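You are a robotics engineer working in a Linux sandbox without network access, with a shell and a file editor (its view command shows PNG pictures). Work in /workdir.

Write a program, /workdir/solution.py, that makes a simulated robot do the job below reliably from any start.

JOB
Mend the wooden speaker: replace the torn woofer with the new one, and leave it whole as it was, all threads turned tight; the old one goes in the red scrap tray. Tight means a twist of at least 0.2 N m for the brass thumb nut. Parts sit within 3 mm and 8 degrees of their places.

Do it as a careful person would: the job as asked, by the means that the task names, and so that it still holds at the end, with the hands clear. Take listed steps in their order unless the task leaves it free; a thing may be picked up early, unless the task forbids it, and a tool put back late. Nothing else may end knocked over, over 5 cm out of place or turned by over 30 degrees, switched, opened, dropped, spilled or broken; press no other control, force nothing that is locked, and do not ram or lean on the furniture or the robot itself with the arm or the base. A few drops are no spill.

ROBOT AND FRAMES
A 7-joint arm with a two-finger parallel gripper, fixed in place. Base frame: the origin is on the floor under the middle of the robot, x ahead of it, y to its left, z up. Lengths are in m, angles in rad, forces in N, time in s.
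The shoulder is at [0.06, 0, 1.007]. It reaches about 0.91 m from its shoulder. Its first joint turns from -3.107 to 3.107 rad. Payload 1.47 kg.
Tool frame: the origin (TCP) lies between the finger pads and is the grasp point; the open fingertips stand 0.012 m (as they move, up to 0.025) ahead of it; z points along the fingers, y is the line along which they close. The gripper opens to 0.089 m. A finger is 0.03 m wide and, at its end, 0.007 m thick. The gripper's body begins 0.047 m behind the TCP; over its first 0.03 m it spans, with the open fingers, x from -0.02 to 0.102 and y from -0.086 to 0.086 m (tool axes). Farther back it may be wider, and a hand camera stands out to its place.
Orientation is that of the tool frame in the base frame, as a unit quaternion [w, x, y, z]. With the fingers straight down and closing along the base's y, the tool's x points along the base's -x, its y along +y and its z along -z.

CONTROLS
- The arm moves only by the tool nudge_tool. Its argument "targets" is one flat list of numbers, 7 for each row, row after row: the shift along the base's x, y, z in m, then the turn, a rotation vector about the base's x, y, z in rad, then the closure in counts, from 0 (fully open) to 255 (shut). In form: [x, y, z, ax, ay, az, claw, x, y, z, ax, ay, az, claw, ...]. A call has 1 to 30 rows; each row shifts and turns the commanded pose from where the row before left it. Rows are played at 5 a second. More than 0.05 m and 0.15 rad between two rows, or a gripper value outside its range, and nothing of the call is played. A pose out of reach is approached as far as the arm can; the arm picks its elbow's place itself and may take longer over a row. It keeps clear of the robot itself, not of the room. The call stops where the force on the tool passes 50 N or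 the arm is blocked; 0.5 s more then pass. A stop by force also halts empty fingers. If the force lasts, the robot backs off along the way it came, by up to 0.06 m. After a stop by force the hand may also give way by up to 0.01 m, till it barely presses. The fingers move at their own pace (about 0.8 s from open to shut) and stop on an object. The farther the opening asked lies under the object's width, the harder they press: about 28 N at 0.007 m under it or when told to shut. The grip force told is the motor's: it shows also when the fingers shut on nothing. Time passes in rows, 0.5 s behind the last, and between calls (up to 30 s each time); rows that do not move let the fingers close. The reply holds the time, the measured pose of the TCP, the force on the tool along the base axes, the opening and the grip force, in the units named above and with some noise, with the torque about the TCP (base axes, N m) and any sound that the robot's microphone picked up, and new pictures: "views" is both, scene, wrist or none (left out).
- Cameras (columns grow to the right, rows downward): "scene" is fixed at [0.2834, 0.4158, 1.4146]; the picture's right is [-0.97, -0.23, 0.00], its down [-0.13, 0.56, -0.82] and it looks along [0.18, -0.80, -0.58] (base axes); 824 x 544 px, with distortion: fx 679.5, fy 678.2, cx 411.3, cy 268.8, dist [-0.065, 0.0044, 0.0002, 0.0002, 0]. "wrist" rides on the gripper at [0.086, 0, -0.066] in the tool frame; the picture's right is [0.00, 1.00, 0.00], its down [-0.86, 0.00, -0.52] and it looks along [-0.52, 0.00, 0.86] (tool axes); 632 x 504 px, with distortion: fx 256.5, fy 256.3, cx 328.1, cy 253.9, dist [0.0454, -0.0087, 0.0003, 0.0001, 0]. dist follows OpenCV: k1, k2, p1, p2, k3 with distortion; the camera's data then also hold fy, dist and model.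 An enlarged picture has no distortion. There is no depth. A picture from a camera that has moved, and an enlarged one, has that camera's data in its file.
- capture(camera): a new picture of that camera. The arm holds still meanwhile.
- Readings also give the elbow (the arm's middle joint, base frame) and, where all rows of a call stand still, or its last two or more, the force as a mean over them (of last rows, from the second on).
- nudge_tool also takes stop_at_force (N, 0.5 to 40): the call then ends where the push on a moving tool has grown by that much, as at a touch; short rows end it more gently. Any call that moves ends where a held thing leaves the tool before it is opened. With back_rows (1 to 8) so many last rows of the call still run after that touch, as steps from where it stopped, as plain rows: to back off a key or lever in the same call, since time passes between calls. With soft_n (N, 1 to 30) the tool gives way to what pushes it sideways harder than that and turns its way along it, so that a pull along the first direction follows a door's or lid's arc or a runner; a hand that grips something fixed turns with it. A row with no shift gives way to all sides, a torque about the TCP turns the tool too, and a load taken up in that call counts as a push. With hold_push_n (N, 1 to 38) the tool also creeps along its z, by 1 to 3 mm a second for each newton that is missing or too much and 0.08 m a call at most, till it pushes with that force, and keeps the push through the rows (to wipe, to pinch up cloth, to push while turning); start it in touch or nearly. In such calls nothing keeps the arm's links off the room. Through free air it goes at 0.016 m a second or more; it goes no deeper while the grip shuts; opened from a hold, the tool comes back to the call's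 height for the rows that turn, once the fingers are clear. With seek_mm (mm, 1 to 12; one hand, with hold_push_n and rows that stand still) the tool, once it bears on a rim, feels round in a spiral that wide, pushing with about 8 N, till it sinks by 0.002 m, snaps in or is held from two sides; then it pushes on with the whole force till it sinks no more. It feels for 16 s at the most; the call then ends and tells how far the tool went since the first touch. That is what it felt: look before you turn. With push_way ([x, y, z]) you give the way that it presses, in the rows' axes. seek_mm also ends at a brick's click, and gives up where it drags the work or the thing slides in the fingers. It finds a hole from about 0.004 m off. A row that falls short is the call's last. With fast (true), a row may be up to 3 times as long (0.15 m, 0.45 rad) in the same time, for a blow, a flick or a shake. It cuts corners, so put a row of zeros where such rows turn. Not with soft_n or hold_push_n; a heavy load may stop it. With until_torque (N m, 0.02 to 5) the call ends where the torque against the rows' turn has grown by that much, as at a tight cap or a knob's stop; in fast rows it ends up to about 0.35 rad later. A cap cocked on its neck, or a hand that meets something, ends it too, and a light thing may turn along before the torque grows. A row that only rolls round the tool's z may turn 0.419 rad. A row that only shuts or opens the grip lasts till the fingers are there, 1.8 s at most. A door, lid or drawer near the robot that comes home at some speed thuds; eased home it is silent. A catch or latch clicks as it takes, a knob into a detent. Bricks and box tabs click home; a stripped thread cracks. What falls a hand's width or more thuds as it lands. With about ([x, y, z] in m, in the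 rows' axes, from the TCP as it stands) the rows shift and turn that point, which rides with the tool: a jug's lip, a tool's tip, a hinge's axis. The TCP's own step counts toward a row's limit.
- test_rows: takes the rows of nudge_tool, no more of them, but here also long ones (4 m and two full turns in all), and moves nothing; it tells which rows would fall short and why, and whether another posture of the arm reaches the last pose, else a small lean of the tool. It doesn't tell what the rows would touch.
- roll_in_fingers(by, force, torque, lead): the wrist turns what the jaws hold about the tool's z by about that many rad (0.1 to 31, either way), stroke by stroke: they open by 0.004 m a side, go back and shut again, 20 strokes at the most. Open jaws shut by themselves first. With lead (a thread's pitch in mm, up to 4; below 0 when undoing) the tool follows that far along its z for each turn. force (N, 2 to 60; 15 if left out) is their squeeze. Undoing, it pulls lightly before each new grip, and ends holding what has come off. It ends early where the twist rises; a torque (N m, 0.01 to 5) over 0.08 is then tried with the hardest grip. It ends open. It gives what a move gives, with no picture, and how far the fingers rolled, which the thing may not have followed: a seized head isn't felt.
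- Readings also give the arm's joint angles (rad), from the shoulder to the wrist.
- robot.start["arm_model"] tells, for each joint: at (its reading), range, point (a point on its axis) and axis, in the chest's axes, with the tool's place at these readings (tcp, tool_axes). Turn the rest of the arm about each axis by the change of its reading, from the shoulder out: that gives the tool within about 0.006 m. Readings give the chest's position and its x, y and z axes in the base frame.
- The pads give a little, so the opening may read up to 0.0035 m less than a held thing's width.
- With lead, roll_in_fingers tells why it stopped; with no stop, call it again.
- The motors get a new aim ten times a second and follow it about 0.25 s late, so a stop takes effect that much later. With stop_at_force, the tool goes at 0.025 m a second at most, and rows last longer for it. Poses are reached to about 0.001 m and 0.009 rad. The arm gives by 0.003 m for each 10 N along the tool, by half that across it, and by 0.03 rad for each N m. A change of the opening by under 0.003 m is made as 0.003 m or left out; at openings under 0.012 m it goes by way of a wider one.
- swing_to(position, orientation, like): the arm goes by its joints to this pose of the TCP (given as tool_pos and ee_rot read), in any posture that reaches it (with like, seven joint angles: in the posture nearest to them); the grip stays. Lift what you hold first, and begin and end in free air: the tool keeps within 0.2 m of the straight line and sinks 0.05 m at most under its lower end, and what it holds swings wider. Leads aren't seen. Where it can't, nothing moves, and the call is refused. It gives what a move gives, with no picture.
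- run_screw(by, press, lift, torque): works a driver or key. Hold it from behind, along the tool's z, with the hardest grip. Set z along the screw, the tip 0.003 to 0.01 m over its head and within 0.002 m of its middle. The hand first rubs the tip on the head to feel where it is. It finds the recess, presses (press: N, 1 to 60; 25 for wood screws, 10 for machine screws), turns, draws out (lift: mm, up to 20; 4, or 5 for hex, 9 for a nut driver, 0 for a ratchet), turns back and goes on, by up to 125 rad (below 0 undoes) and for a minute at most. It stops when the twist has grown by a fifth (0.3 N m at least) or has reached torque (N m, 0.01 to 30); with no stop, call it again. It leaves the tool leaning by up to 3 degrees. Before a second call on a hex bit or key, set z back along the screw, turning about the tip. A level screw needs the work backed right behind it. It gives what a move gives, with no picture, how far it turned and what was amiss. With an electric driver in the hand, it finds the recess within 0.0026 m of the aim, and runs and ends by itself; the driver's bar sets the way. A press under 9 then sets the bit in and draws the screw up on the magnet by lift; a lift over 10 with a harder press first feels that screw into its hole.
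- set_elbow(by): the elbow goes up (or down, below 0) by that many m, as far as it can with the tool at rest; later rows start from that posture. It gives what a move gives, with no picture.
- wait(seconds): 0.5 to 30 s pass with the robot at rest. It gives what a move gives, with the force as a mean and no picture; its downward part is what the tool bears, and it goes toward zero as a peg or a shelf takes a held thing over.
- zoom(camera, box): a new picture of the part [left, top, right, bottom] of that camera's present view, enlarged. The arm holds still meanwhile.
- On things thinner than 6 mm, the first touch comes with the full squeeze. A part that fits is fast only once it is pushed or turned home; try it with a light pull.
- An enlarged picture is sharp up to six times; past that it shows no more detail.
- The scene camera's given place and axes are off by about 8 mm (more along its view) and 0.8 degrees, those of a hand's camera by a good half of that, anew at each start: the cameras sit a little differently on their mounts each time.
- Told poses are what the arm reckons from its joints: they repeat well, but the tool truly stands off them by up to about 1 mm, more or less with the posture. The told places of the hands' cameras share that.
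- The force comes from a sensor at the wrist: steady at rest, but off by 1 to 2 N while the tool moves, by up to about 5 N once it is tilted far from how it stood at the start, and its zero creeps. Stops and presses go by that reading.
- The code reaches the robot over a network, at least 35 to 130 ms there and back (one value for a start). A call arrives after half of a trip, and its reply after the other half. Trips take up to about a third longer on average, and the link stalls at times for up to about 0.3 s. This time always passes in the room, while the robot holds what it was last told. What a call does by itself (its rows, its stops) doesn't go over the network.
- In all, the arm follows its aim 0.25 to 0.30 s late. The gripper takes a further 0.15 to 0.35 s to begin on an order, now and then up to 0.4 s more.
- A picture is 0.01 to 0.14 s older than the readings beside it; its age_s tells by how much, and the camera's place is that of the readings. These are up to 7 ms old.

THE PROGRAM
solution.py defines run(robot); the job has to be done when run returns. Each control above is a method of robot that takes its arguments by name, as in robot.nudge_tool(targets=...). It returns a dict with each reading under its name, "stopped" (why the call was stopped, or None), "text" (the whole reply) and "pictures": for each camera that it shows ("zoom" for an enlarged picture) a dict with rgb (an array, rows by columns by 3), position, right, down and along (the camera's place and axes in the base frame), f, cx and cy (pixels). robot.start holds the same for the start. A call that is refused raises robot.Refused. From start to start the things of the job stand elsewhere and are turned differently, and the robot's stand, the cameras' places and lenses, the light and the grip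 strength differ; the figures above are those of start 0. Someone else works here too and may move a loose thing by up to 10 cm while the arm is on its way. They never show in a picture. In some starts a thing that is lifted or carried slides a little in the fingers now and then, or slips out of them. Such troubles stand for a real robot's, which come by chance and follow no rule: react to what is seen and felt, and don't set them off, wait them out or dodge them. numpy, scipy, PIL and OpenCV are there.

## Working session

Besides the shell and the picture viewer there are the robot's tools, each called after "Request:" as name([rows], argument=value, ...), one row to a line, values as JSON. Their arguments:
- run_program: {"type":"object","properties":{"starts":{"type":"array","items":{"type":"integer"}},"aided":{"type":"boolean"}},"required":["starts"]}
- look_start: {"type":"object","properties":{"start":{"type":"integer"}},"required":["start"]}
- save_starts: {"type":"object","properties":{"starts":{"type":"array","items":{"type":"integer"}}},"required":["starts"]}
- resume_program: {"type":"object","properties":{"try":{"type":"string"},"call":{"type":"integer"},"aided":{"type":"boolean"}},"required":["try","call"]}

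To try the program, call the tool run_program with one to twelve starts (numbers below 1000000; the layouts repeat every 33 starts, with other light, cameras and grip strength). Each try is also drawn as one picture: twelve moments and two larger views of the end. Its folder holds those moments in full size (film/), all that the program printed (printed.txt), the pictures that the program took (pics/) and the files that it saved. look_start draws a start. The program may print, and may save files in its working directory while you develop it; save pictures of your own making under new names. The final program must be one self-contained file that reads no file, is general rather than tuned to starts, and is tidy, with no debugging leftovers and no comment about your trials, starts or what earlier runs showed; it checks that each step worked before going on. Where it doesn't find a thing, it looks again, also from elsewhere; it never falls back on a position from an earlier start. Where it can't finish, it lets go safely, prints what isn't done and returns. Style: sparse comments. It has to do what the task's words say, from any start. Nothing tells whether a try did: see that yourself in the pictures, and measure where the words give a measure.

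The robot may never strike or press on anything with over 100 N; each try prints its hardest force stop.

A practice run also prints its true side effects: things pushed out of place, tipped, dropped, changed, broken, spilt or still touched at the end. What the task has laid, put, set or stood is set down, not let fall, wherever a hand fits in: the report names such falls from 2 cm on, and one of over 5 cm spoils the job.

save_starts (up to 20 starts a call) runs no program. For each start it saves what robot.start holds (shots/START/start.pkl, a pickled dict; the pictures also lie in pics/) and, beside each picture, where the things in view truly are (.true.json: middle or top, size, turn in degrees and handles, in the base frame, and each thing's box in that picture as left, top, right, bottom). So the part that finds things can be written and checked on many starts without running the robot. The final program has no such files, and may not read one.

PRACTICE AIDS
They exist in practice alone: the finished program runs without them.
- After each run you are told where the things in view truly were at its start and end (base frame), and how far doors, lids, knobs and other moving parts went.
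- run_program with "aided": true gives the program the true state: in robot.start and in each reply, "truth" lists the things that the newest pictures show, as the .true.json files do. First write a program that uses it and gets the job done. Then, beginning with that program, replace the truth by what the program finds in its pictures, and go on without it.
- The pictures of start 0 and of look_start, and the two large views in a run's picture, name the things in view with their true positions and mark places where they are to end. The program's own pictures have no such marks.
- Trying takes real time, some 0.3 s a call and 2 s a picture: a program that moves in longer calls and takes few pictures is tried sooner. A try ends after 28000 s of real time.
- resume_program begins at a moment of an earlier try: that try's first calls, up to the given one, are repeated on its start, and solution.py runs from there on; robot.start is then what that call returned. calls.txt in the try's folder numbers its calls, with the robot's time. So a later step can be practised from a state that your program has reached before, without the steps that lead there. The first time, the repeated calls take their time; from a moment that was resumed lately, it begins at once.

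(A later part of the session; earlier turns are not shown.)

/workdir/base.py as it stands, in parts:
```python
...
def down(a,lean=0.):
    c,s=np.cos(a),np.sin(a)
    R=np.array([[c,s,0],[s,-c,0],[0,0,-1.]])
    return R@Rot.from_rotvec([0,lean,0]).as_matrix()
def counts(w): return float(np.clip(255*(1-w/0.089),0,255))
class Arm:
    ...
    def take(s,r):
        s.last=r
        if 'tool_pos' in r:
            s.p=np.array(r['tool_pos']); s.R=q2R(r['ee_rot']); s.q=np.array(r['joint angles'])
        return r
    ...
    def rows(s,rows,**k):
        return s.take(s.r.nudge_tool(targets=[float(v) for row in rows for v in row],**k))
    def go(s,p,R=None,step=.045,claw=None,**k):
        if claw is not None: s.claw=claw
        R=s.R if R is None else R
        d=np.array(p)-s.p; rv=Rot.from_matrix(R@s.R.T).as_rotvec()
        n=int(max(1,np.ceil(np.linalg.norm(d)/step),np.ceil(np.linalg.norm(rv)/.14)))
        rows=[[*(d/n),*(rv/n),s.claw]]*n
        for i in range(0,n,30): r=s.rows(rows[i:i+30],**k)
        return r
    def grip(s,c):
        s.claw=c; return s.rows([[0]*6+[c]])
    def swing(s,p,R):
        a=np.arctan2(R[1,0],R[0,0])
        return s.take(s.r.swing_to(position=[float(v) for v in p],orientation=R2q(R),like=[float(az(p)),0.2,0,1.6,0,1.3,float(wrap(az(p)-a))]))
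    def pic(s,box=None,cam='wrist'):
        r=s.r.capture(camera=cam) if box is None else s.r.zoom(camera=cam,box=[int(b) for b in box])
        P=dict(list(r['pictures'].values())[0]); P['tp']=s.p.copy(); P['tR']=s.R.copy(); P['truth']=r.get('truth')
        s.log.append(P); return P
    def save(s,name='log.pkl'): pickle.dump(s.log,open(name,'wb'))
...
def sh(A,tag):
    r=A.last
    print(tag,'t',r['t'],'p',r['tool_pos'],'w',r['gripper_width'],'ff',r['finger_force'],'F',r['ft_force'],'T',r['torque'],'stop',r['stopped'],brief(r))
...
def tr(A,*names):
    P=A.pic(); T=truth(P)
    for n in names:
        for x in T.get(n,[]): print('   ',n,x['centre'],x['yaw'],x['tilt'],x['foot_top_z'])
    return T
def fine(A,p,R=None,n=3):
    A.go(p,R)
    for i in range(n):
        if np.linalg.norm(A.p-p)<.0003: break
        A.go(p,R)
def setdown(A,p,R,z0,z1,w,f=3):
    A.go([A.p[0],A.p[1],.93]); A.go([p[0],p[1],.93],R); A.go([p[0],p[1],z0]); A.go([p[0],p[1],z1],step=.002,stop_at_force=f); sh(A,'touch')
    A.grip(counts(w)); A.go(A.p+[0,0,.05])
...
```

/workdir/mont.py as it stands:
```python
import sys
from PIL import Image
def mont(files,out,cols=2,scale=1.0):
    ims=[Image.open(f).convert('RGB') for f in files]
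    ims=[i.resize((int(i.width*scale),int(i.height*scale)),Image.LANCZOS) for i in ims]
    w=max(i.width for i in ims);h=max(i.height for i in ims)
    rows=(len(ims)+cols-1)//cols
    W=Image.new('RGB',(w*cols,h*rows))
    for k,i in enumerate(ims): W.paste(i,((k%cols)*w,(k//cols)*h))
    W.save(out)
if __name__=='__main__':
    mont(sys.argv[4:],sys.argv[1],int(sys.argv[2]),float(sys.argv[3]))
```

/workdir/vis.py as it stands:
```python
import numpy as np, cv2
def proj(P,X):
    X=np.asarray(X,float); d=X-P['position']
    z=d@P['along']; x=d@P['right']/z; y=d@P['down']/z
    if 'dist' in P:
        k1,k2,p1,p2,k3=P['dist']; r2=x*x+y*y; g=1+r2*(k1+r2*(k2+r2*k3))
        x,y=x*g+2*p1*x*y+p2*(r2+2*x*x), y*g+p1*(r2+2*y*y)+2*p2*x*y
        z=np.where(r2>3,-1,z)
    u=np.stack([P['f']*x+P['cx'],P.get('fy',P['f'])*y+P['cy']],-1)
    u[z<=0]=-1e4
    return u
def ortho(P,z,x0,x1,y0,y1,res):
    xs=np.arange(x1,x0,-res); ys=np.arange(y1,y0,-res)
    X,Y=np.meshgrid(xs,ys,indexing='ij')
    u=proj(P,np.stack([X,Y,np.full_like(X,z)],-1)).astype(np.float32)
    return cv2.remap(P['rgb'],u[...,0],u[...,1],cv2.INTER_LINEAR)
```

Request:
resume_program(try="007_start1", call=113, aided=true)

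```text
start 1: the program ran to its end; ended at 466 s after 50 calls; force stops 0; side effects: sp nut1 is still touched; picture: runs/008_start1/film.png
truly, at the start (base frame, m): speaker cabinet middle [0.594, 0.079, 0.796], turned -43.0 degrees; woofer middle [0.864, 0.179, 0.774], turned -115.0 degrees; clamp ring middle [0.568, 0.104, 0.832], turned -43.0 degrees; brass thumb nut middle [0.521, 0.053, 0.845], turned -43.0 degrees; brass thumb nut middle [0.615, 0.154, 0.845], turned -43.0 degrees; red terminal cap middle [0.613, 0.037, 0.836], turned -43.0 degrees; black terminal cap middle [0.637, 0.064, 0.836], turned -43.0 degrees; wire guard middle [0.594, 0.079, 0.852], turned -43.0 degrees; torn woofer middle [0.58, 0.092, 0.806], turned -43.0 degrees; scrap tray top [0.569, 0.364, 0.744], turned -45.0 degrees; red scrap tray middle [0.569, 0.364, 0.755], turned -45.0 degrees
truly, at the end (base frame, m): speaker cabinet middle [0.594, 0.079, 0.796], turned -43.0 degrees; woofer middle [0.864, 0.179, 0.774], turned -115.0 degrees; clamp ring middle [0.568, 0.103, 0.832], turned -43.0 degrees; brass thumb nut middle [0.399, 0.229, 0.747], turned 31.0 degrees; brass thumb nut middle [0.614, 0.154, 0.887], turned 121.0 degrees; red terminal cap middle [0.468, 0.313, 0.749], turned -43.0 degrees; black terminal cap middle [0.428, 0.273, 0.749], turned -43.0 degrees; wire guard middle [0.33, 0.47, 0.768], turned 47.0 degrees; torn woofer middle [0.58, 0.092, 0.806], turned -43.0 degrees; scrap tray top [0.569, 0.364, 0.744], turned -45.0 degrees; red scrap tray middle [0.569, 0.364, 0.755], turned -45.0 degrees; speaker leaflet middle [0.966, 0.424, 0.873], turned -50.0 degrees
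.0 0 [0.74, 0.853]
grip t 412.7 p [0.6152, 0.1544, 0.8694] w 0.0255 ff 27.8 F [-0.1, -0.5, 0.4] T [0.02, -0.02, -0.02] stop None mean force: [0.28, -0.5, 0.2]
 turn t 416.1 p [0.6154, 0.1536, 0.8702] w 0.0255 ff 27.8 F [0.5, -2.6, -1.9] T [0.02, 0.03, -0.03] stop None 
[-0.351  0.572  0.75   1.717 -0.449  1.026 -2.491]
 back t 420.4 p [0.6148, 0.1543, 0.8702] w 0.0357 ff 0.1 F [0.1, -0.4, 0.0] T [0.05, 0.02, -0.01] stop None 
[ 0.433  0.452 -0.19   1.731  0.108  0.965  2.555]
    brass thumb nut [0.399, 0.229, 0.747] 31.0 0 [0.74, 0.754]
    brass thumb nut [0.614, 0.154, 0.848] 96.0 0 [0.841, 0.855]
    speaker cabinet [0.594, 0.079, 0.796] -43.0 0 [0.74, 0.853]
grip t 422.1 p [0.6149, 0.1545, 0.8704] w 0.0255 ff 28.2 F [0.4, -0.4, 0.5] T [0.03, 0.02, 0.0] stop None mean force: [0.19, -0.44, 0.37]
 turn t 425.4 p [0.6149, 0.1537, 0.8715] w 0.0251 ff 27.5 F [0.3, -2.5, -2.2] T [0.02, 0.0, -0.02] stop None 
[-0.351  0.569  0.75   1.717 -0.445  1.03  -2.489]
 back t 429.3 p [0.615, 0.1542, 0.8719] w 0.0353 ff 0.0 F [0.0, -0.3, 0.4] T [0.04, 0.01, -0.01] stop None 
[ 0.433  0.452 -0.188  1.728  0.103  0.969  2.555]
    brass thumb nut [0.399, 0.229, 0.747] 31.0 0 [0.74, 0.754]
    brass thumb nut [0.614, 0.154, 0.849] 42.0 0 [0.842, 0.856]
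    speaker cabinet [0.594, 0.079, 0.796] -43.0 0 [0.74, 0.853]
grip t 430.9 p [0.6151, 0.1544, 0.872] w 0.0258 ff 28.0 F [0.0, -0.2, 0.3] T [0.03, 0.02, -0.01] stop None mean force: [-0.05, -0.31, 0.26]
 turn t 434.2 p [0.6154, 0.1535, 0.8726] w 0.0258 ff 27.9 F [0.8, -2.5, -2.3] T [0.04, -0.03, 0.02] stop None 
[-0.351  0.567  0.752  1.716 -0.443  1.03  -2.492]
 back t 438.3 p [0.6153, 0.154, 0.8736] w 0.0361 ff 0.0 F [0.0, 0.2, 0.5] T [-0.03, 0.01, -0.01] stop None 
[ 0.428  0.449 -0.187  1.726  0.106  0.972  2.553]
    brass thumb nut [0.399, 0.229, 0.747] 31.0 0 [0.74, 0.754]
    brass thumb nut [0.614, 0.154, 0.85] -9.0 0 [0.843, 0.857]
    speaker cabinet [0.594, 0.079, 0.796] -43.0 0 [0.74, 0.853]
roll t 463.6 p [0.6142, 0.154, 0.8794] w 0.0258 ff 28.1 F [-0.2, -0.3, -0.1] T [0.04, -0.03, -0.01] stop it has come off its thread and is still held fingers rolled: -8.552 | strokes: 3 | stopped: it has come off its thread and is still held
[-0.276  0.52   0.654  1.716 -0.363  1.025 -2.553]
up t 465.7 p [0.6148, 0.1538, 0.9106] w 0.0258 ff 28.1 F [0.0, -0.5, -0.2] T [0.06, 0.0, -0.02] stop None 
    brass thumb nut [0.399, 0.229, 0.747] 31.0 0 [0.74, 0.754]
    brass thumb nut [0.615, 0.154, 0.887] 121.0 1 [0.879, 0.894]
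```

```bash
cd /workdir; D=$(ls -d runs/* | tail -1); tail -1 $D/calls.txt; cut -c1-210 $D/printed.txt | head -48
```

```text
163 465.8 s capture
turned t 357.9 p [0.5205, 0.0521, 0.9357] w 0.0251 ff 27.9 F [0.0, -0.1, -0.2] T [0.01, 0.0, 0.0] stop None 
[-0.063  0.012  0.173  2.122  0.003  1.007 -0.71 ]
touch t 364.5 p [0.4, 0.2293, 0.7664] w 0.0251 ff 28.2 F [0.2, 0.0, 0.7] T [0.02, 0.02, 0.0] stop stopped in row 8: the force on the tool changed by as much as was asked; the commanded pose now lies on the row'
    brass thumb nut [0.399, 0.229, 0.747] 31.0 0 [0.74, 0.754]
    brass thumb nut [0.614, 0.154, 0.845] -43.0 0 [0.838, 0.852]
down t 382.4 p [0.6149, 0.1548, 0.8653] w 0.0361 ff 0.0 F [-0.1, -0.3, 0.3] T [0.03, -0.01, 0.0] stop None 
[ 0.415  0.459 -0.169  1.733  0.099  0.956  2.553]
grip t 383.8 p [0.6154, 0.1545, 0.866] w 0.0258 ff 28.1 F [0.8, -0.9, 0.6] T [0.01, -0.03, 0.0] stop None mean force: [0.37, -0.53, 0.38]
 turn t 385.5 p [0.6132, 0.1541, 0.8659] w 0.0251 ff 28.0 F [-3.4, -1.5, 1.2] T [0.01, 0.02, -0.03] stop None 
[ 0.14   0.459  0.155  1.73  -0.086  0.965  0.6  ]
 turn t 387.0 p [0.6143, 0.1527, 0.8663] w 0.0251 ff 27.7 F [-2.9, -3.9, 1.3] T [-0.1, -0.05, -0.02] stop None 
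[-0.122  0.496  0.463  1.73  -0.265  0.979 -0.944]
 turn t 388.5 p [0.6154, 0.1534, 0.8662] w 0.0251 ff 27.9 F [0.6, -2.8, -0.2] T [0.04, -0.01, -0.04] stop None 
[-0.347  0.576  0.745  1.721 -0.452  1.018 -2.491]
 back t 392.4 p [0.615, 0.1544, 0.8671] w 0.0353 ff 0.0 F [0.0, -0.1, 0.4] T [0.02, -0.02, 0.0] stop None 
[ 0.408  0.457 -0.161  1.731  0.093  0.96   2.562]
    brass thumb nut [0.399, 0.229, 0.747] 31.0 0 [0.74, 0.754]
    brass thumb nut [0.614, 0.154, 0.846] -112.0 0 [0.839, 0.853]
    speaker cabinet [0.594, 0.079, 0.796] -43.0 0 [0.74, 0.853]
grip t 393.9 p [0.6151, 0.1543, 0.8672] w 0.0255 ff 27.8 F [0.9, -1.0, 0.5] T [0.03, -0.02, -0.01] stop None mean force: [0.48, -0.65, 0.38]
 turn t 395.6 p [0.6133, 0.1539, 0.8676] w 0.0255 ff 27.4 F [-3.4, -1.4, 1.0] T [0.08, 0.0, -0.04] stop None 
[ 0.131  0.456  0.164  1.731 -0.091  0.967  0.6  ]
 turn t 397.1 p [0.6143, 0.1528, 0.8678] w 0.0255 ff 27.5 F [-2.0, -2.9, 1.2] T [0.01, 0.04, -0.03] stop None 
[-0.115  0.494  0.457  1.724 -0.264  0.988 -0.942]
 turn t 398.6 p [0.6154, 0.1536, 0.8682] w 0.0255 ff 27.8 F [0.4, -2.4, 0.2] T [-0.02, -0.04, 0.0] stop None 
[-0.342  0.572  0.74   1.717 -0.445  1.021 -2.491]
 back t 402.5 p [0.615, 0.1547, 0.8682] w 0.0357 ff 0.0 F [0.0, -0.1, 0.3] T [0.01, 0.0, -0.01] stop None 
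[ 0.403  0.454 -0.155  1.731  0.091  0.96   2.562]
    brass thumb nut [0.399, 0.229, 0.747] 31.0 0 [0.74, 0.754]
    brass thumb nut [0.614, 0.154, 0.847] -164.0 0 [0.84, 0.854]
    speaker cabinet [0.594, 0.079, 0.796] -43.0 0 [0.74, 0.853]
grip t 404.1 p [0.615, 0.1544, 0.868] w 0.0258 ff 28.2 F [0.1, -0.5, 0.3] T [0.04, 0.0, -0.02] stop None mean force: [0.05, -0.42, 0.29]
 turn t 407.4 p [0.6152, 0.1536, 0.8689] w 0.0258 ff 28.1 F [0.1, -2.6, 0.2] T [0.03, -0.03, 0.01] stop None 
[-0.347  0.572  0.747  1.719 -0.447  1.023 -2.487]
 back t 411.3 p [0.6152, 0.1539, 0.8697] w 0.0361 ff 0.1 F [0.2, 0.0, -0.1] T [0.0, 0.02, -0.02] stop None 
[ 0.398  0.452 -0.15   1.731  0.089  0.962  2.566]
    brass thumb nut [0.399, 0.229, 0.747] 31.0 0 [0.74, 0.754]
    brass thumb nut [0.614, 0.154, 0.847] 145.0 0 [0.84, 0.854]
    speaker cabinet [0.594, 0.079, 0.796] -43.0 0 [0.74, 0.853]
grip t 412.7 p [0.6152, 0.1544, 0.8694] w 0.0255 ff 27.8 F [-0.1, -0.5, 0.4] T [0.02, -0.02, -0.02] stop None mean force: [0.28, -0.5, 0.2]
 turn t 416.1 p [0.6154, 0.1536, 0.8702] w 0.0255 ff 27.8 F [0.5, -2.6, -1.9] T [0.02, 0.03, -0.03] stop None 
[-0.351  0.572  0.75   1.717 -0.449  1.026 -2.491]
 back t 420.4 p [0.6148, 0.1543, 0.8702] w 0.0357 ff 0.1 F [0.1, -0.4, 0.0] T [0.05, 0.02, -0.01] stop None 
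[ 0.433  0.452 -0.19   1.731  0.108  0.965  2.555]
    brass thumb nut [0.399, 0.229, 0.747] 31.0 0 [0.74, 0.754]
    brass thumb nut [0.614, 0.154, 0.848] 96.0 0 [0.841, 0.855]
    speaker cabinet [0.594, 0.079, 0.796] -43.0 0 [0.74, 0.853]
grip t 422.1 p [0.6149, 0.1545, 0.8704] w 0.0255 ff 28.2 F [0.4, -0.4, 0.5] T [0.03, 0.02, 0.0] stop None mean force: [0.19, -0.44, 0.37]
```

```bash
cd /workdir
cat > body.py <<'EOF'
def views(A,c,z,box=[190,130,470,355],ks=(0,1,-1,-2)):
    for k in ks:
        A.swing([c[0],c[1],z],down(YAW+k*np.pi/2)); A.pic(box)
def run(robot):
    robot.start=robot.wait(seconds=.5)
    A=Arm(robot); A.claw=255
    A.go(A.p+[0,0,.03],down(YAW+np.pi)); 
    R=down(YAW+np.pi/2)
    A.go(A.p,R)
    setdown(A,[.37,.20],R,.778,.755,.04)
    A.go([A.p[0],A.p[1],.93]); A.grip(0)
    c=np.array([.5677,.1035,0])
    views(A,c,.92)
    R=down(YAW)
    A.swing(c+[0,0,.90],R); A.grip(counts(.070)); fine(A,c+[0,0,.87],R)
    A.go(c+[0,0,.8465],R,step=.005,stop_at_force=4); sh(A,'down'); A.pic()
    A.grip(0); sh(A,'open'); A.pic()
    A.go(A.p+[0,0,.01],step=.002); sh(A,'lift'); tr(A,'clamp ring','torn woofer')
    A.go(A.p+[0,0,.03],step=.004); sh(A,'lift'); tr(A,'clamp ring','torn woofer'); A.pic([270,260,470,392],'scene')
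    A.take(robot.wait(seconds=1)); sh(A,'wait')
    A.save()
EOF
cat base.py body.py > solution.py
```

```text
(no output)
```

Request:
resume_program(try="008_start1", call=163, aided=true)

```text
start 1: the program ran to its end; ended at 519 s after 35 calls; force stops 0; side effects: sp ring is still touched; picture: runs/009_start1/film.png
truly, at the start (base frame, m): speaker cabinet middle [0.594, 0.079, 0.796], turned -43.0 degrees; woofer middle [0.864, 0.179, 0.774], turned -115.0 degrees; clamp ring middle [0.568, 0.104, 0.832], turned -43.0 degrees; brass thumb nut middle [0.521, 0.053, 0.845], turned -43.0 degrees; brass thumb nut middle [0.615, 0.154, 0.845], turned -43.0 degrees; red terminal cap middle [0.613, 0.037, 0.836], turned -43.0 degrees; black terminal cap middle [0.637, 0.064, 0.836], turned -43.0 degrees; wire guard middle [0.594, 0.079, 0.852], turned -43.0 degrees; torn woofer middle [0.58, 0.092, 0.806], turned -43.0 degrees; scrap tray top [0.569, 0.364, 0.744], turned -45.0 degrees; red scrap tray middle [0.569, 0.364, 0.755], turned -45.0 degrees
truly, at the end (base frame, m): speaker cabinet middle [0.594, 0.079, 0.796], turned -43.0 degrees; woofer middle [0.864, 0.179, 0.774], turned -115.0 degrees; clamp ring middle [0.567, 0.104, 0.871], turned -42.0 degrees; brass thumb nut middle [0.399, 0.229, 0.747], turned 31.0 degrees; brass thumb nut middle [0.37, 0.201, 0.747], turned -7.0 degrees; red terminal cap middle [0.468, 0.313, 0.749], turned -43.0 degrees; black terminal cap middle [0.428, 0.273, 0.749], turned -43.0 degrees; wire guard middle [0.33, 0.47, 0.768], turned 47.0 degrees; torn woofer middle [0.58, 0.092, 0.806], turned -43.0 degrees; red scrap tray middle [0.569, 0.364, 0.755], turned -45.0 degrees
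touch t 478.1 p [0.3702, 0.2008, 0.7706] w 0.0255 ff 28.0 F [-0.5, -0.5, 1.0] T [0.06, -0.03, -0.02] stop stopped in row 6: the force on the tool changed by as much as was asked; the commanded pose now lies on the row's line, as far along as the tool got stopped in row 6: the force on the tool changed by as much as was asked; the commanded pose now lies on the row's line, as far along as the tool got
down t 510.8 p [0.568, 0.1034, 0.8462] w 0.0695 ff 0.0 F [-0.2, -0.5, 0.2] T [0.07, -0.02, -0.01] stop None 
open t 512.2 p [0.568, 0.1033, 0.8465] w 0.0893 ff 0.1 F [-0.2, -0.4, 0.5] T [0.04, -0.03, -0.02] stop None mean force: [-0.23, -0.45, 0.01]
lift t 514.3 p [0.5677, 0.1033, 0.856] w 0.0889 ff 0.0 F [-0.2, -0.3, -1.4] T [0.06, -0.01, -0.01] stop None 
    clamp ring [0.567, 0.104, 0.841] -42.0 0 [0.835, 0.847]
    torn woofer [0.58, 0.092, 0.806] -43.0 0 [0.772, 0.841]
lift t 516.7 p [0.5678, 0.1031, 0.8864] w 0.0882 ff 0.1 F [-0.1, -0.4, -1.3] T [0.05, 0.0, -0.02] stop None 
    clamp ring [0.567, 0.104, 0.871] -42.0 0 [0.865, 0.878]
    torn woofer [0.58, 0.092, 0.806] -43.0 0 [0.772, 0.841]
wait t 518.8 p [0.5678, 0.1032, 0.8863] w 0.0882 ff 0.0 F [-0.2, -0.4, -1.3] T [0.05, -0.02, -0.03] stop None mean force: [-0.18, -0.35, -1.33]
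```

```bash
cd /workdir; D=$(ls -d runs/* | tail -1); tail -1 $D/calls.txt; python3 mont.py m.png 3 .9 $(ls $D/pics/*zoom.png | tail -5|head -3) $(ls $D/pics/*wrist.png | tail -3|sed -n '1p;3p') $(ls $D/pics/*zoom.png | tail -1)
```

```text
198 518.8 s wait
```

View /workdir/m.png

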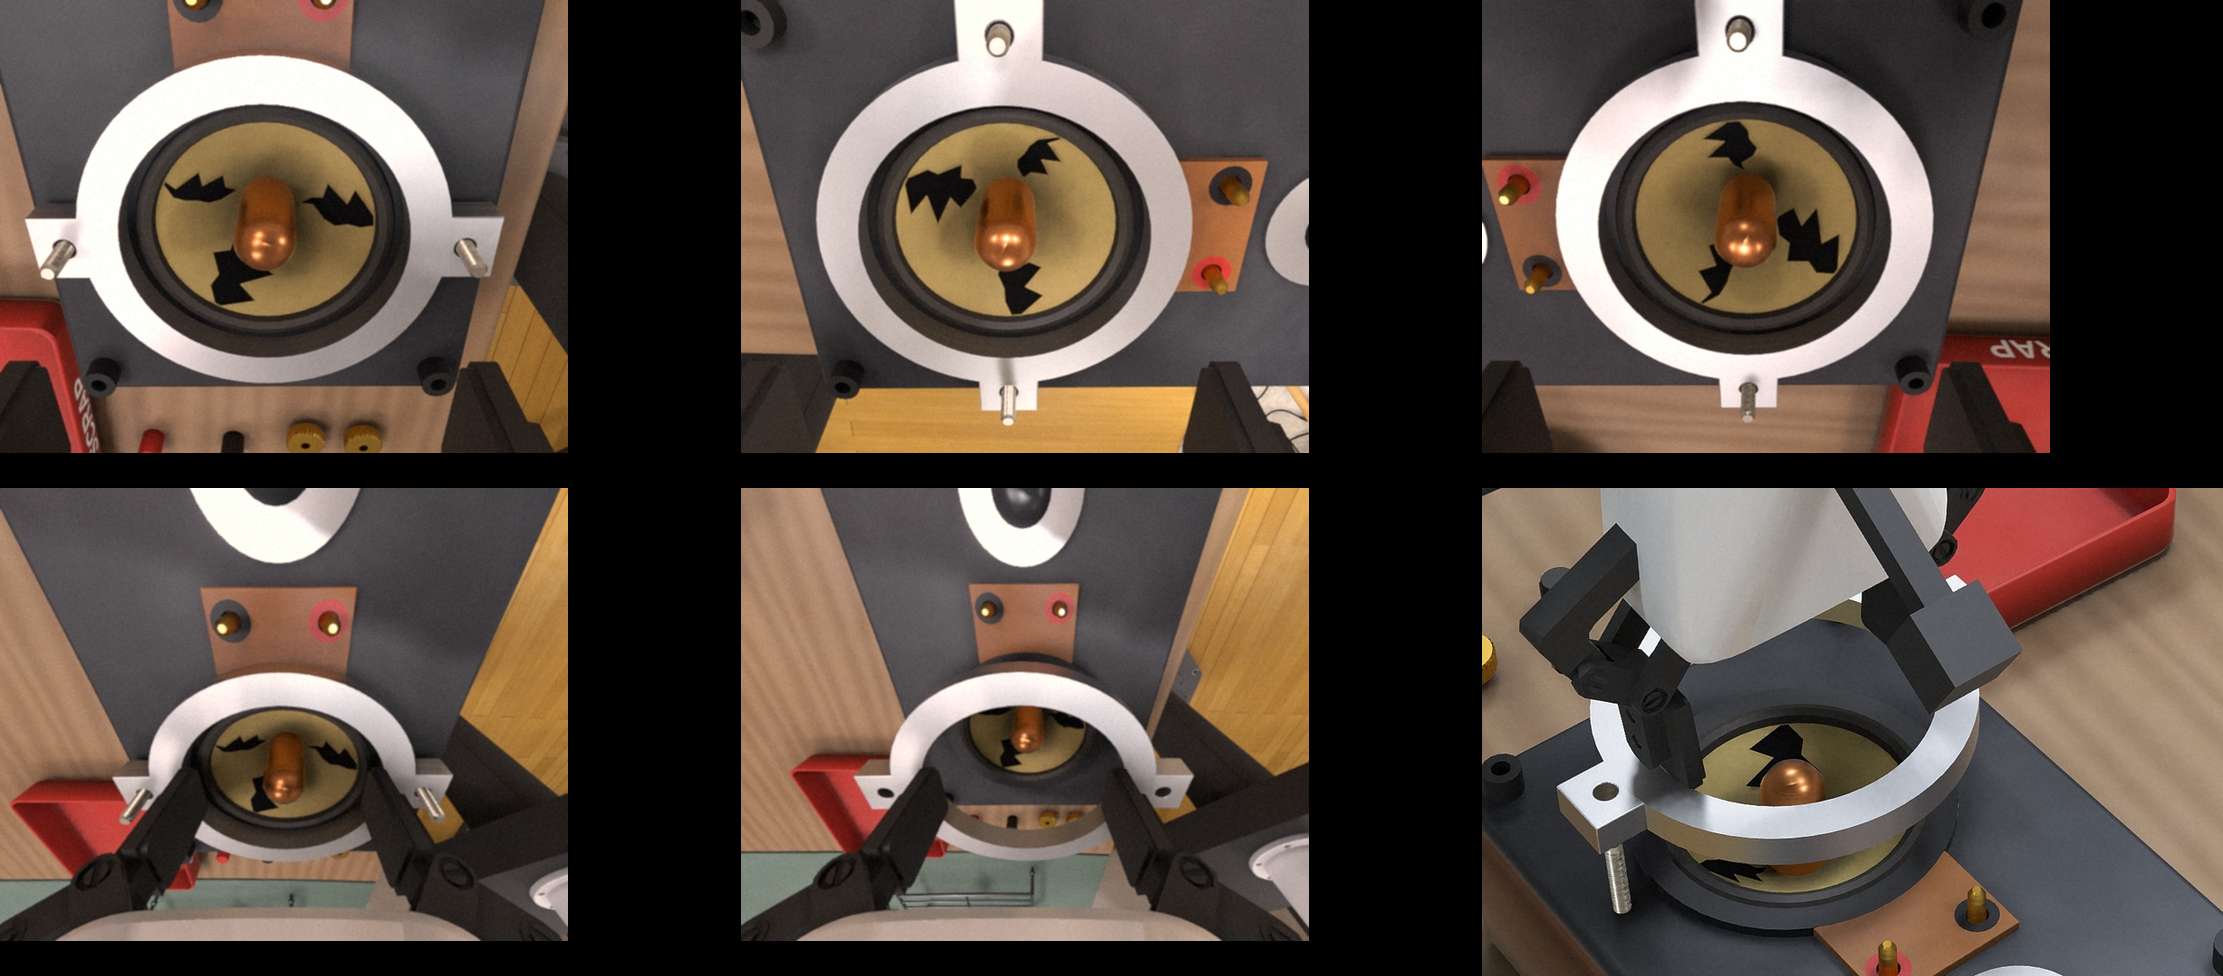

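```bash
cd /workdir; cat > body.py <<'EOF'
def views(A,c,z,box=[190,130,470,355],ks=(0,1,-1,-2)):
    for k in ks:
        A.swing([c[0],c[1],z],down(YAW+k*np.pi/2)); A.pic(box)
def run(robot):
    robot.start=robot.wait(seconds=.5)
    A=Arm(robot); A.claw=0
    A.pic([100,240,532,420])
    A.go(A.p+[0,0,.03]); R=down(YAW)
    p=np.array([.19,.44,0])
    A.go([.36,.30,.92],R); A.go(p+[0,0,.92],R); tr(A,'clamp ring');  A.go(p+[0,0,.78]); tr(A,'clamp ring')
    A.go(p+[0,0,.75],step=.002,stop_at_force=2.5); sh(A,'touch')
    for i in range(8):
        A.rows([[0,0,-.0007,0,0,0,0],[0]*7,[0]*7]); sh(A,'push')
    A.go(A.p+[0,0,.004]); A.grip(counts(.07)); sh(A,'rel'); A.go(A.p+[0,0,.1]); A.grip(0); A.pic([100,240,532,420]); tr(A,'clamp ring'); A.pic([190,130,470,355])
    c=np.array([.5677,.1035,0])
    A.go(A.p+[0,0,.07])
    views(A,c,.92)
    A.swing(c+[0,0,.90],R); A.grip(counts(.040)); fine(A,c+[0,0,.88],R)
    A.go(c+[0,0,.843],R,step=.005,stop_at_force=4); sh(A,'down'); A.pic()
    A.grip(255); sh(A,'grip'); A.pic()
    A.go(A.p+[0,0,.01],step=.002); sh(A,'lift'); tr(A,'torn woofer')
    A.go(A.p+[0,0,.075],step=.01); sh(A,'lift'); tr(A,'torn woofer'); A.pic([270,230,470,362],'scene')
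    A.take(robot.wait(seconds=1)); sh(A,'wait')
    A.save()
EOF
cat base.py body.py > solution.py
```

```text
(no output)
```

Request:
resume_program(try="009_start1", call=198, aided=true)

```text
start 1: the program ran to its end; ended at 581 s after 46 calls; force stops 0; side effects: sp torn is still touched; picture: runs/010_start1/film.png
truly, at the start (base frame, m): speaker cabinet middle [0.594, 0.079, 0.796], turned -43.0 degrees; woofer middle [0.864, 0.179, 0.774], turned -115.0 degrees; clamp ring middle [0.568, 0.104, 0.832], turned -43.0 degrees; brass thumb nut middle [0.521, 0.053, 0.845], turned -43.0 degrees; brass thumb nut middle [0.615, 0.154, 0.845], turned -43.0 degrees; red terminal cap middle [0.613, 0.037, 0.836], turned -43.0 degrees; black terminal cap middle [0.637, 0.064, 0.836], turned -43.0 degrees; wire guard middle [0.594, 0.079, 0.852], turned -43.0 degrees; torn woofer middle [0.58, 0.092, 0.806], turned -43.0 degrees; scrap tray top [0.569, 0.364, 0.744], turned -45.0 degrees; red scrap tray middle [0.569, 0.364, 0.755], turned -45.0 degrees
truly, at the end (base frame, m): speaker cabinet middle [0.594, 0.079, 0.796], turned -43.0 degrees; woofer middle [0.864, 0.179, 0.774], turned -115.0 degrees; clamp ring middle [0.194, 0.44, 0.771], turned -42.0 degrees; brass thumb nut middle [0.399, 0.229, 0.747], turned 31.0 degrees; brass thumb nut middle [0.37, 0.201, 0.747], turned -7.0 degrees; black terminal cap middle [0.428, 0.273, 0.749], turned -43.0 degrees; wire guard middle [0.333, 0.466, 0.768], turned 48.0 degrees; torn woofer middle [0.58, 0.092, 0.892], turned -43.0 degrees; scrap tray top [0.569, 0.364, 0.744], turned -45.0 degrees; red scrap tray middle [0.569, 0.364, 0.755], turned -45.0 degrees
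lamp ring [0.192, 0.44, 0.782] -40.0 36 [0.739, 0.826]
touch t 528.4 p [0.1891, 0.4487, 0.7926] w 0.0893 ff 0.1 F [-1.5, -0.5, 3.5] T [0.15, -0.11, 0.04] stop stopped in row 2: the force on the tool changed by as much as was asked; the commanded pose now lies on the row's line, as far along as the tool got stopped in row 2: the force on the tool changed by as much as was asked; the commanded pose now lies on the row's line, as far along as the tool got
push t 529.7 p [0.1889, 0.4491, 0.7917] w 0.0893 ff 1.2 F [-2.4, 0.0, 3.3] T [0.16, -0.13, 0.07] stop None mean force: [-2.18, 0.01, 3.08]
push t 531.0 p [0.1886, 0.4487, 0.7917] w 0.0897 ff 1.2 F [-1.8, 0.2, 3.9] T [0.18, -0.14, 0.09] stop None mean force: [-1.85, 0.32, 3.87]
push t 532.3 p [0.1892, 0.4496, 0.7913] w 0.0897 ff 0.9 F [-1.9, -0.2, 5.1] T [0.21, -0.19, 0.03] stop None mean force: [-2.08, -0.32, 5.1]
push t 533.6 p [0.1893, 0.4496, 0.7912] w 0.0897 ff 1.0 F [-1.7, 0.0, 5.4] T [0.23, -0.2, 0.04] stop None mean force: [-1.75, 0.04, 5.39]
push t 534.9 p [0.1897, 0.4499, 0.7911] w 0.0897 ff 1.0 F [-1.5, -0.3, 6.8] T [0.26, -0.23, 0.01] stop None mean force: [-1.63, -0.33, 6.76]
push t 536.2 p [0.1897, 0.4499, 0.791] w 0.0897 ff 1.3 F [-1.6, -0.2, 6.8] T [0.25, -0.23, 0.02] stop None mean force: [-1.56, -0.22, 6.78]
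push t 537.5 p [0.1899, 0.4507, 0.7901] w 0.0897 ff 1.0 F [-0.7, 1.5, 5.7] T [0.27, -0.21, 0.07] stop None mean force: [-1.0, 1.16, 6.2]
push t 538.8 p [0.1899, 0.4508, 0.7899] w 0.0897 ff 0.8 F [-0.7, 0.8, 7.6] T [0.28, -0.26, 0.04] stop None mean force: [-0.72, 0.69, 7.62]
rel t 541.2 p [0.1895, 0.4499, 0.7937] w 0.0707 ff 2.2 F [-1.5, 0.1, 7.6] T [0.29, -0.25, 0.08] stop None mean force: [-1.06, 0.97, 5.88]
    clamp ring [0.194, 0.44, 0.771] -42.0 24 [0.725, 0.818]
down t 572.9 p [0.5677, 0.1037, 0.843] w 0.0395 ff 0.1 F [-0.2, -0.4, 0.2] T [0.04, -0.02, 0.0] stop None 
grip t 574.5 p [0.5675, 0.1036, 0.8432] w 0.022 ff 27.7 F [-0.5, -0.3, 0.9] T [0.02, -0.03, 0.06] stop None mean force: [-0.37, -0.56, 0.46]
lift t 576.5 p [0.5675, 0.1037, 0.8534] w 0.022 ff 27.9 F [-0.7, -0.9, -3.6] T [0.14, -0.08, 0.0] stop None 
    torn woofer [0.58, 0.092, 0.817] -43.0 0 [0.782, 0.852]
lift t 579.0 p [0.5676, 0.1034, 0.9284] w 0.022 ff 28.3 F [-0.3, -0.4, -3.5] T [0.06, -0.03, -0.01] stop None 
    torn woofer [0.58, 0.092, 0.892] -43.0 0 [0.857, 0.926]
wait t 580.9 p [0.5677, 0.1036, 0.9289] w 0.022 ff 27.7 F [-0.3, -0.4, -3.6] T [0.05, -0.02, -0.01] stop None mean force: [-0.28, -0.47, -3.61]
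```

```bash
cd /workdir; D=$(ls -d runs/* | tail -1); tail -1 $D/calls.txt; cut -c1-150 $D/printed.txt | head -12; python3 mont.py m.png 3 .9 $(ls $D/pics/*zoom.png | tail -8|sed -n '1,4p;8p') $(ls $D/pics/*wrist.png | tail -1)
```

```text
244 580.9 s wait
    clamp ring [0.188, 0.44, 0.905] -43.0 1 [0.898, 0.911]
    clamp ring [0.192, 0.44, 0.782] -40.0 36 [0.739, 0.826]
touch t 528.4 p [0.1891, 0.4487, 0.7926] w 0.0893 ff 0.1 F [-1.5, -0.5, 3.5] T [0.15, -0.11, 0.04] stop stopped in row 2: the force on the tool change
push t 529.7 p [0.1889, 0.4491, 0.7917] w 0.0893 ff 1.2 F [-2.4, 0.0, 3.3] T [0.16, -0.13, 0.07] stop None mean force: [-2.18, 0.01, 3.08]
push t 531.0 p [0.1886, 0.4487, 0.7917] w 0.0897 ff 1.2 F [-1.8, 0.2, 3.9] T [0.18, -0.14, 0.09] stop None mean force: [-1.85, 0.32, 3.87]
push t 532.3 p [0.1892, 0.4496, 0.7913] w 0.0897 ff 0.9 F [-1.9, -0.2, 5.1] T [0.21, -0.19, 0.03] stop None mean force: [-2.08, -0.32, 5.1]
push t 533.6 p [0.1893, 0.4496, 0.7912] w 0.0897 ff 1.0 F [-1.7, 0.0, 5.4] T [0.23, -0.2, 0.04] stop None mean force: [-1.75, 0.04, 5.39]
push t 534.9 p [0.1897, 0.4499, 0.7911] w 0.0897 ff 1.0 F [-1.5, -0.3, 6.8] T [0.26, -0.23, 0.01] stop None mean force: [-1.63, -0.33, 6.76]
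push t 536.2 p [0.1897, 0.4499, 0.791] w 0.0897 ff 1.3 F [-1.6, -0.2, 6.8] T [0.25, -0.23, 0.02] stop None mean force: [-1.56, -0.22, 6.78]
push t 537.5 p [0.1899, 0.4507, 0.7901] w 0.0897 ff 1.0 F [-0.7, 1.5, 5.7] T [0.27, -0.21, 0.07] stop None mean force: [-1.0, 1.16, 6.2]
push t 538.8 p [0.1899, 0.4508, 0.7899] w 0.0897 ff 0.8 F [-0.7, 0.8, 7.6] T [0.28, -0.26, 0.04] stop None mean force: [-0.72, 0.69, 7.62]
rel t 541.2 p [0.1895, 0.4499, 0.7937] w 0.0707 ff 2.2 F [-1.5, 0.1, 7.6] T [0.29, -0.25, 0.08] stop None mean force: [-1.06, 0.97, 5.88]
```

View /workdir/m.png

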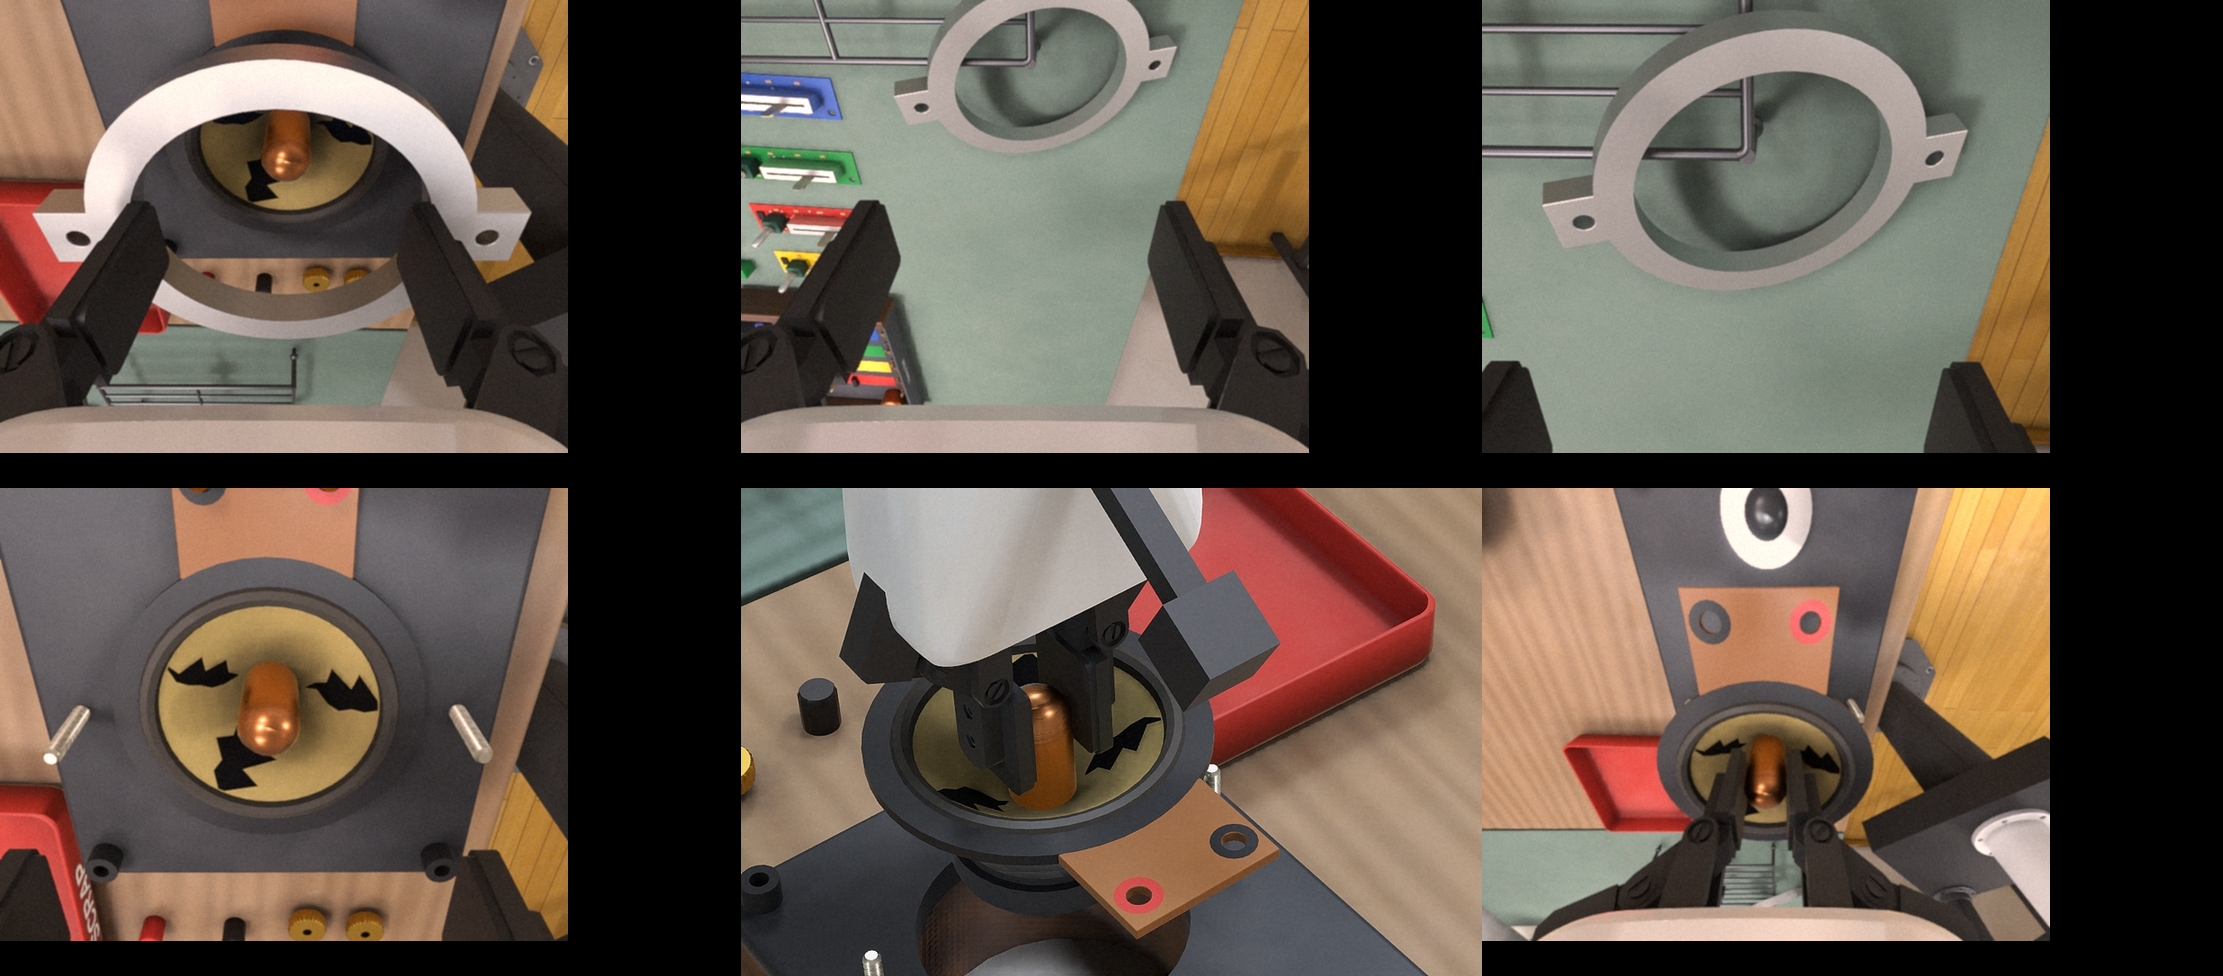

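```bash
cd /workdir
cat > geo.py <<'EOF'
import numpy as np, cv2, pickle
from scipy.spatial.transform import Rotation as Rot
from scipy.optimize import least_squares
from scipy.ndimage import map_coordinates
from vis import proj
def corr(P,m):
    R=np.stack([P['right'],P['down'],P['along']],1); Q=dict(P)
    Q['position']=P['position']+R@m[:3]; R=R@Rot.from_rotvec(m[3:]).as_matrix()
    Q['right'],Q['down'],Q['along']=R.T; return Q
def circ(x,y,z,r,n=90,a0=0,a1=2*np.pi):
    a=a0+(np.arange(n)+.5)/n*(a1-a0)
    return np.stack([x+r*np.cos(a),y+r*np.sin(a),z+0*a,-np.sin(a),np.cos(a),0*a],1)
def line(p,q,n=20):
    p,q=np.array(p,float),np.array(q,float); t=(np.arange(n)+.5)/n
    d=(q-p)/np.linalg.norm(q-p)
    return np.hstack([p+t[:,None]*(q-p),np.tile(d,(n,1))])
def place(M,x,y,a):
    R=Rot.from_rotvec([0,0,a]).as_matrix(); return np.hstack([M[:,:3]@R.T+[x,y,0],M[:,3:]@R.T])
def edges(P,M,L):
    if 'f32' not in P: P['f32']=cv2.GaussianBlur(P['rgb'].astype(np.float32),(0,0),.8)
    u=proj(P,M[:,:3]); t=proj(P,M[:,:3]+1e-4*M[:,3:])-u; t/=np.linalg.norm(t,axis=1)[:,None]+1e-12
    n=np.stack([-t[:,1],t[:,0]],1); s=np.arange(-L-1,L+1.01,.5)
    pr=0
    for o in (-1,0,1):
        g=(u[:,None]+o*t[:,None]+s[None,:,None]*n[:,None]).astype(np.float32)
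        pr=pr+cv2.remap(P['f32'],g[...,0],g[...,1],cv2.INTER_CUBIC,borderMode=cv2.BORDER_REPLICATE)/3
    G=np.linalg.norm(pr[:,2:]-pr[:,:-2],axis=2); s=s[1:-1]
    k=np.argmax(G[:,1:-1]*np.exp(-.5*(s[1:-1]/L)**2),1)+1; i=np.arange(len(k))
    a,b,c=G[i,k-1],G[i,k],G[i,k+1]
    ok=(b>=a)&(b>=c)&(b>5)
    off=s[k]+.5*.5*(a-c)/np.minimum(a-2*b+c,-1e-6)
    h,w=P['rgb'].shape[:2]
    ok&=(u[:,0]>3)&(u[:,0]<w-4)&(u[:,1]>3)&(u[:,1]<h-4)
    return u+off[:,None]*n,n,ok
def fit(views,fn,x0,Ls=(12,6,3,2,2),verbose=True):
    x=np.array(x0,float)
    for L in Ls:
        obs=[edges(*fn(x,P),L) for P in views]
        def res(x):
            out=[]
            for P,(e,n,ok) in zip(views,obs):
                Q,M=fn(x,P); out.append(((proj(Q,M[ok,:3])-e[ok])*n[ok]).sum(1))
            return np.concatenate(out+[(x-np.array(x0))*3])
        r=least_squares(res,x,loss='cauchy',f_scale=max(.4,L/5),x_scale=.001); x=r.x
        if verbose: print(L,len(r.fun),np.median(abs(r.fun)).round(3))
    return x
def draw(Q,M,col=(0,255,0),sc=1):
    im=cv2.resize(Q['rgb'],None,fx=sc,fy=sc,interpolation=cv2.INTER_CUBIC)
    for u in proj(Q,M[:,:3]):
        if abs(u).max()<3000: cv2.circle(im,tuple(np.round(((u+.5)*sc-.5)*16).astype(int)),12,col,-1,cv2.LINE_AA,4)
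    return im
def load(n): return pickle.load(open(f'runs/{n}/log.pkl','rb'))
def orth(Q,pose,z,box,res):
    xs=np.arange(box[0],box[1]+1e-9,res); ys=np.arange(box[3],box[2]-1e-9,-res)
    X,Y=np.meshgrid(xs,ys); c,s=np.cos(pose[2]),np.sin(pose[2])
    u=proj(Q,np.stack([pose[0]+c*X-s*Y,pose[1]+s*X+c*Y,z+0*X],-1)).astype(np.float32)
    return cv2.remap(Q['rgb'],u[...,0],u[...,1],cv2.INTER_CUBIC)
EOF
cat > t1.py <<'EOF'
from geo import *
np.set_printoptions(precision=5,suppress=True,linewidth=150)
L5=load('005_start1'); L9=load('009_start1')
for i,P in enumerate(L5): print(i,round(P['f']),P['tp'],end=';')
V=[P for P in L5 if abs(P['tp'][2]-.95)<.002 and P['f']>300]
V+=L9[:4]
def fn(x,P):
    M=[circ(x[9],x[10],.838,x[11]),circ(x[9],x[10],.838,x[12])]
    return corr(P,x[:6]),place(np.vstack(M),.594,.079,np.radians(-43))
x=fit(V,fn,[0,0,0,0,0,0,0,0,0,-.036,0,.0635,.049],Ls=(25,15,8,4,2,2))
print(x)
ims=[draw(*fn(x,P)) for P in V]
cv2.imwrite('m.png',np.vstack([np.hstack(ims[:3]),np.hstack(ims[4:7])])[...,::-1])
EOF
python3 t1.py
```

```text
0 256 [0.5939 0.0788 0.89  ];1 768 [0.5939 0.0788 0.89  ];2 768 [0.5942 0.0788 0.8914];3 256 [0.5932 0.0787 0.962 ];4 1624 [0.5932 0.0787 0.962 ];5 256 [0.3304 0.4695 0.9641];6 256 [0.5936 0.0787 0.9504];7 512 [0.5936 0.0787 0.9504];8 256 [0.5937 0.0787 0.9501];9 512 [0.5937 0.0787 0.9501];10 256 [0.5941 0.0786 0.9502];11 512 [0.5941 0.0786 0.9502];12 256 [0.5935 0.079  0.9499];13 512 [0.5935 0.079  0.9499];14 768 [0.6135 0.0369 0.9198];15 768 [0.6147 0.0345 0.856 ];16 768 [0.6157 0.0344 0.8564];17 256 [0.6155 0.0342 0.8647];25 1243 0.578
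15 1389 0.223
8 1370 0.208
4 1305 0.2
2 1138 0.159
2 1139 0.16
[ 0.0051  -0.00327 -0.00652 -0.00178  0.00453 -0.00904 -0.       0.      -0.      -0.03495  0.00123  0.06351  0.04965]
```

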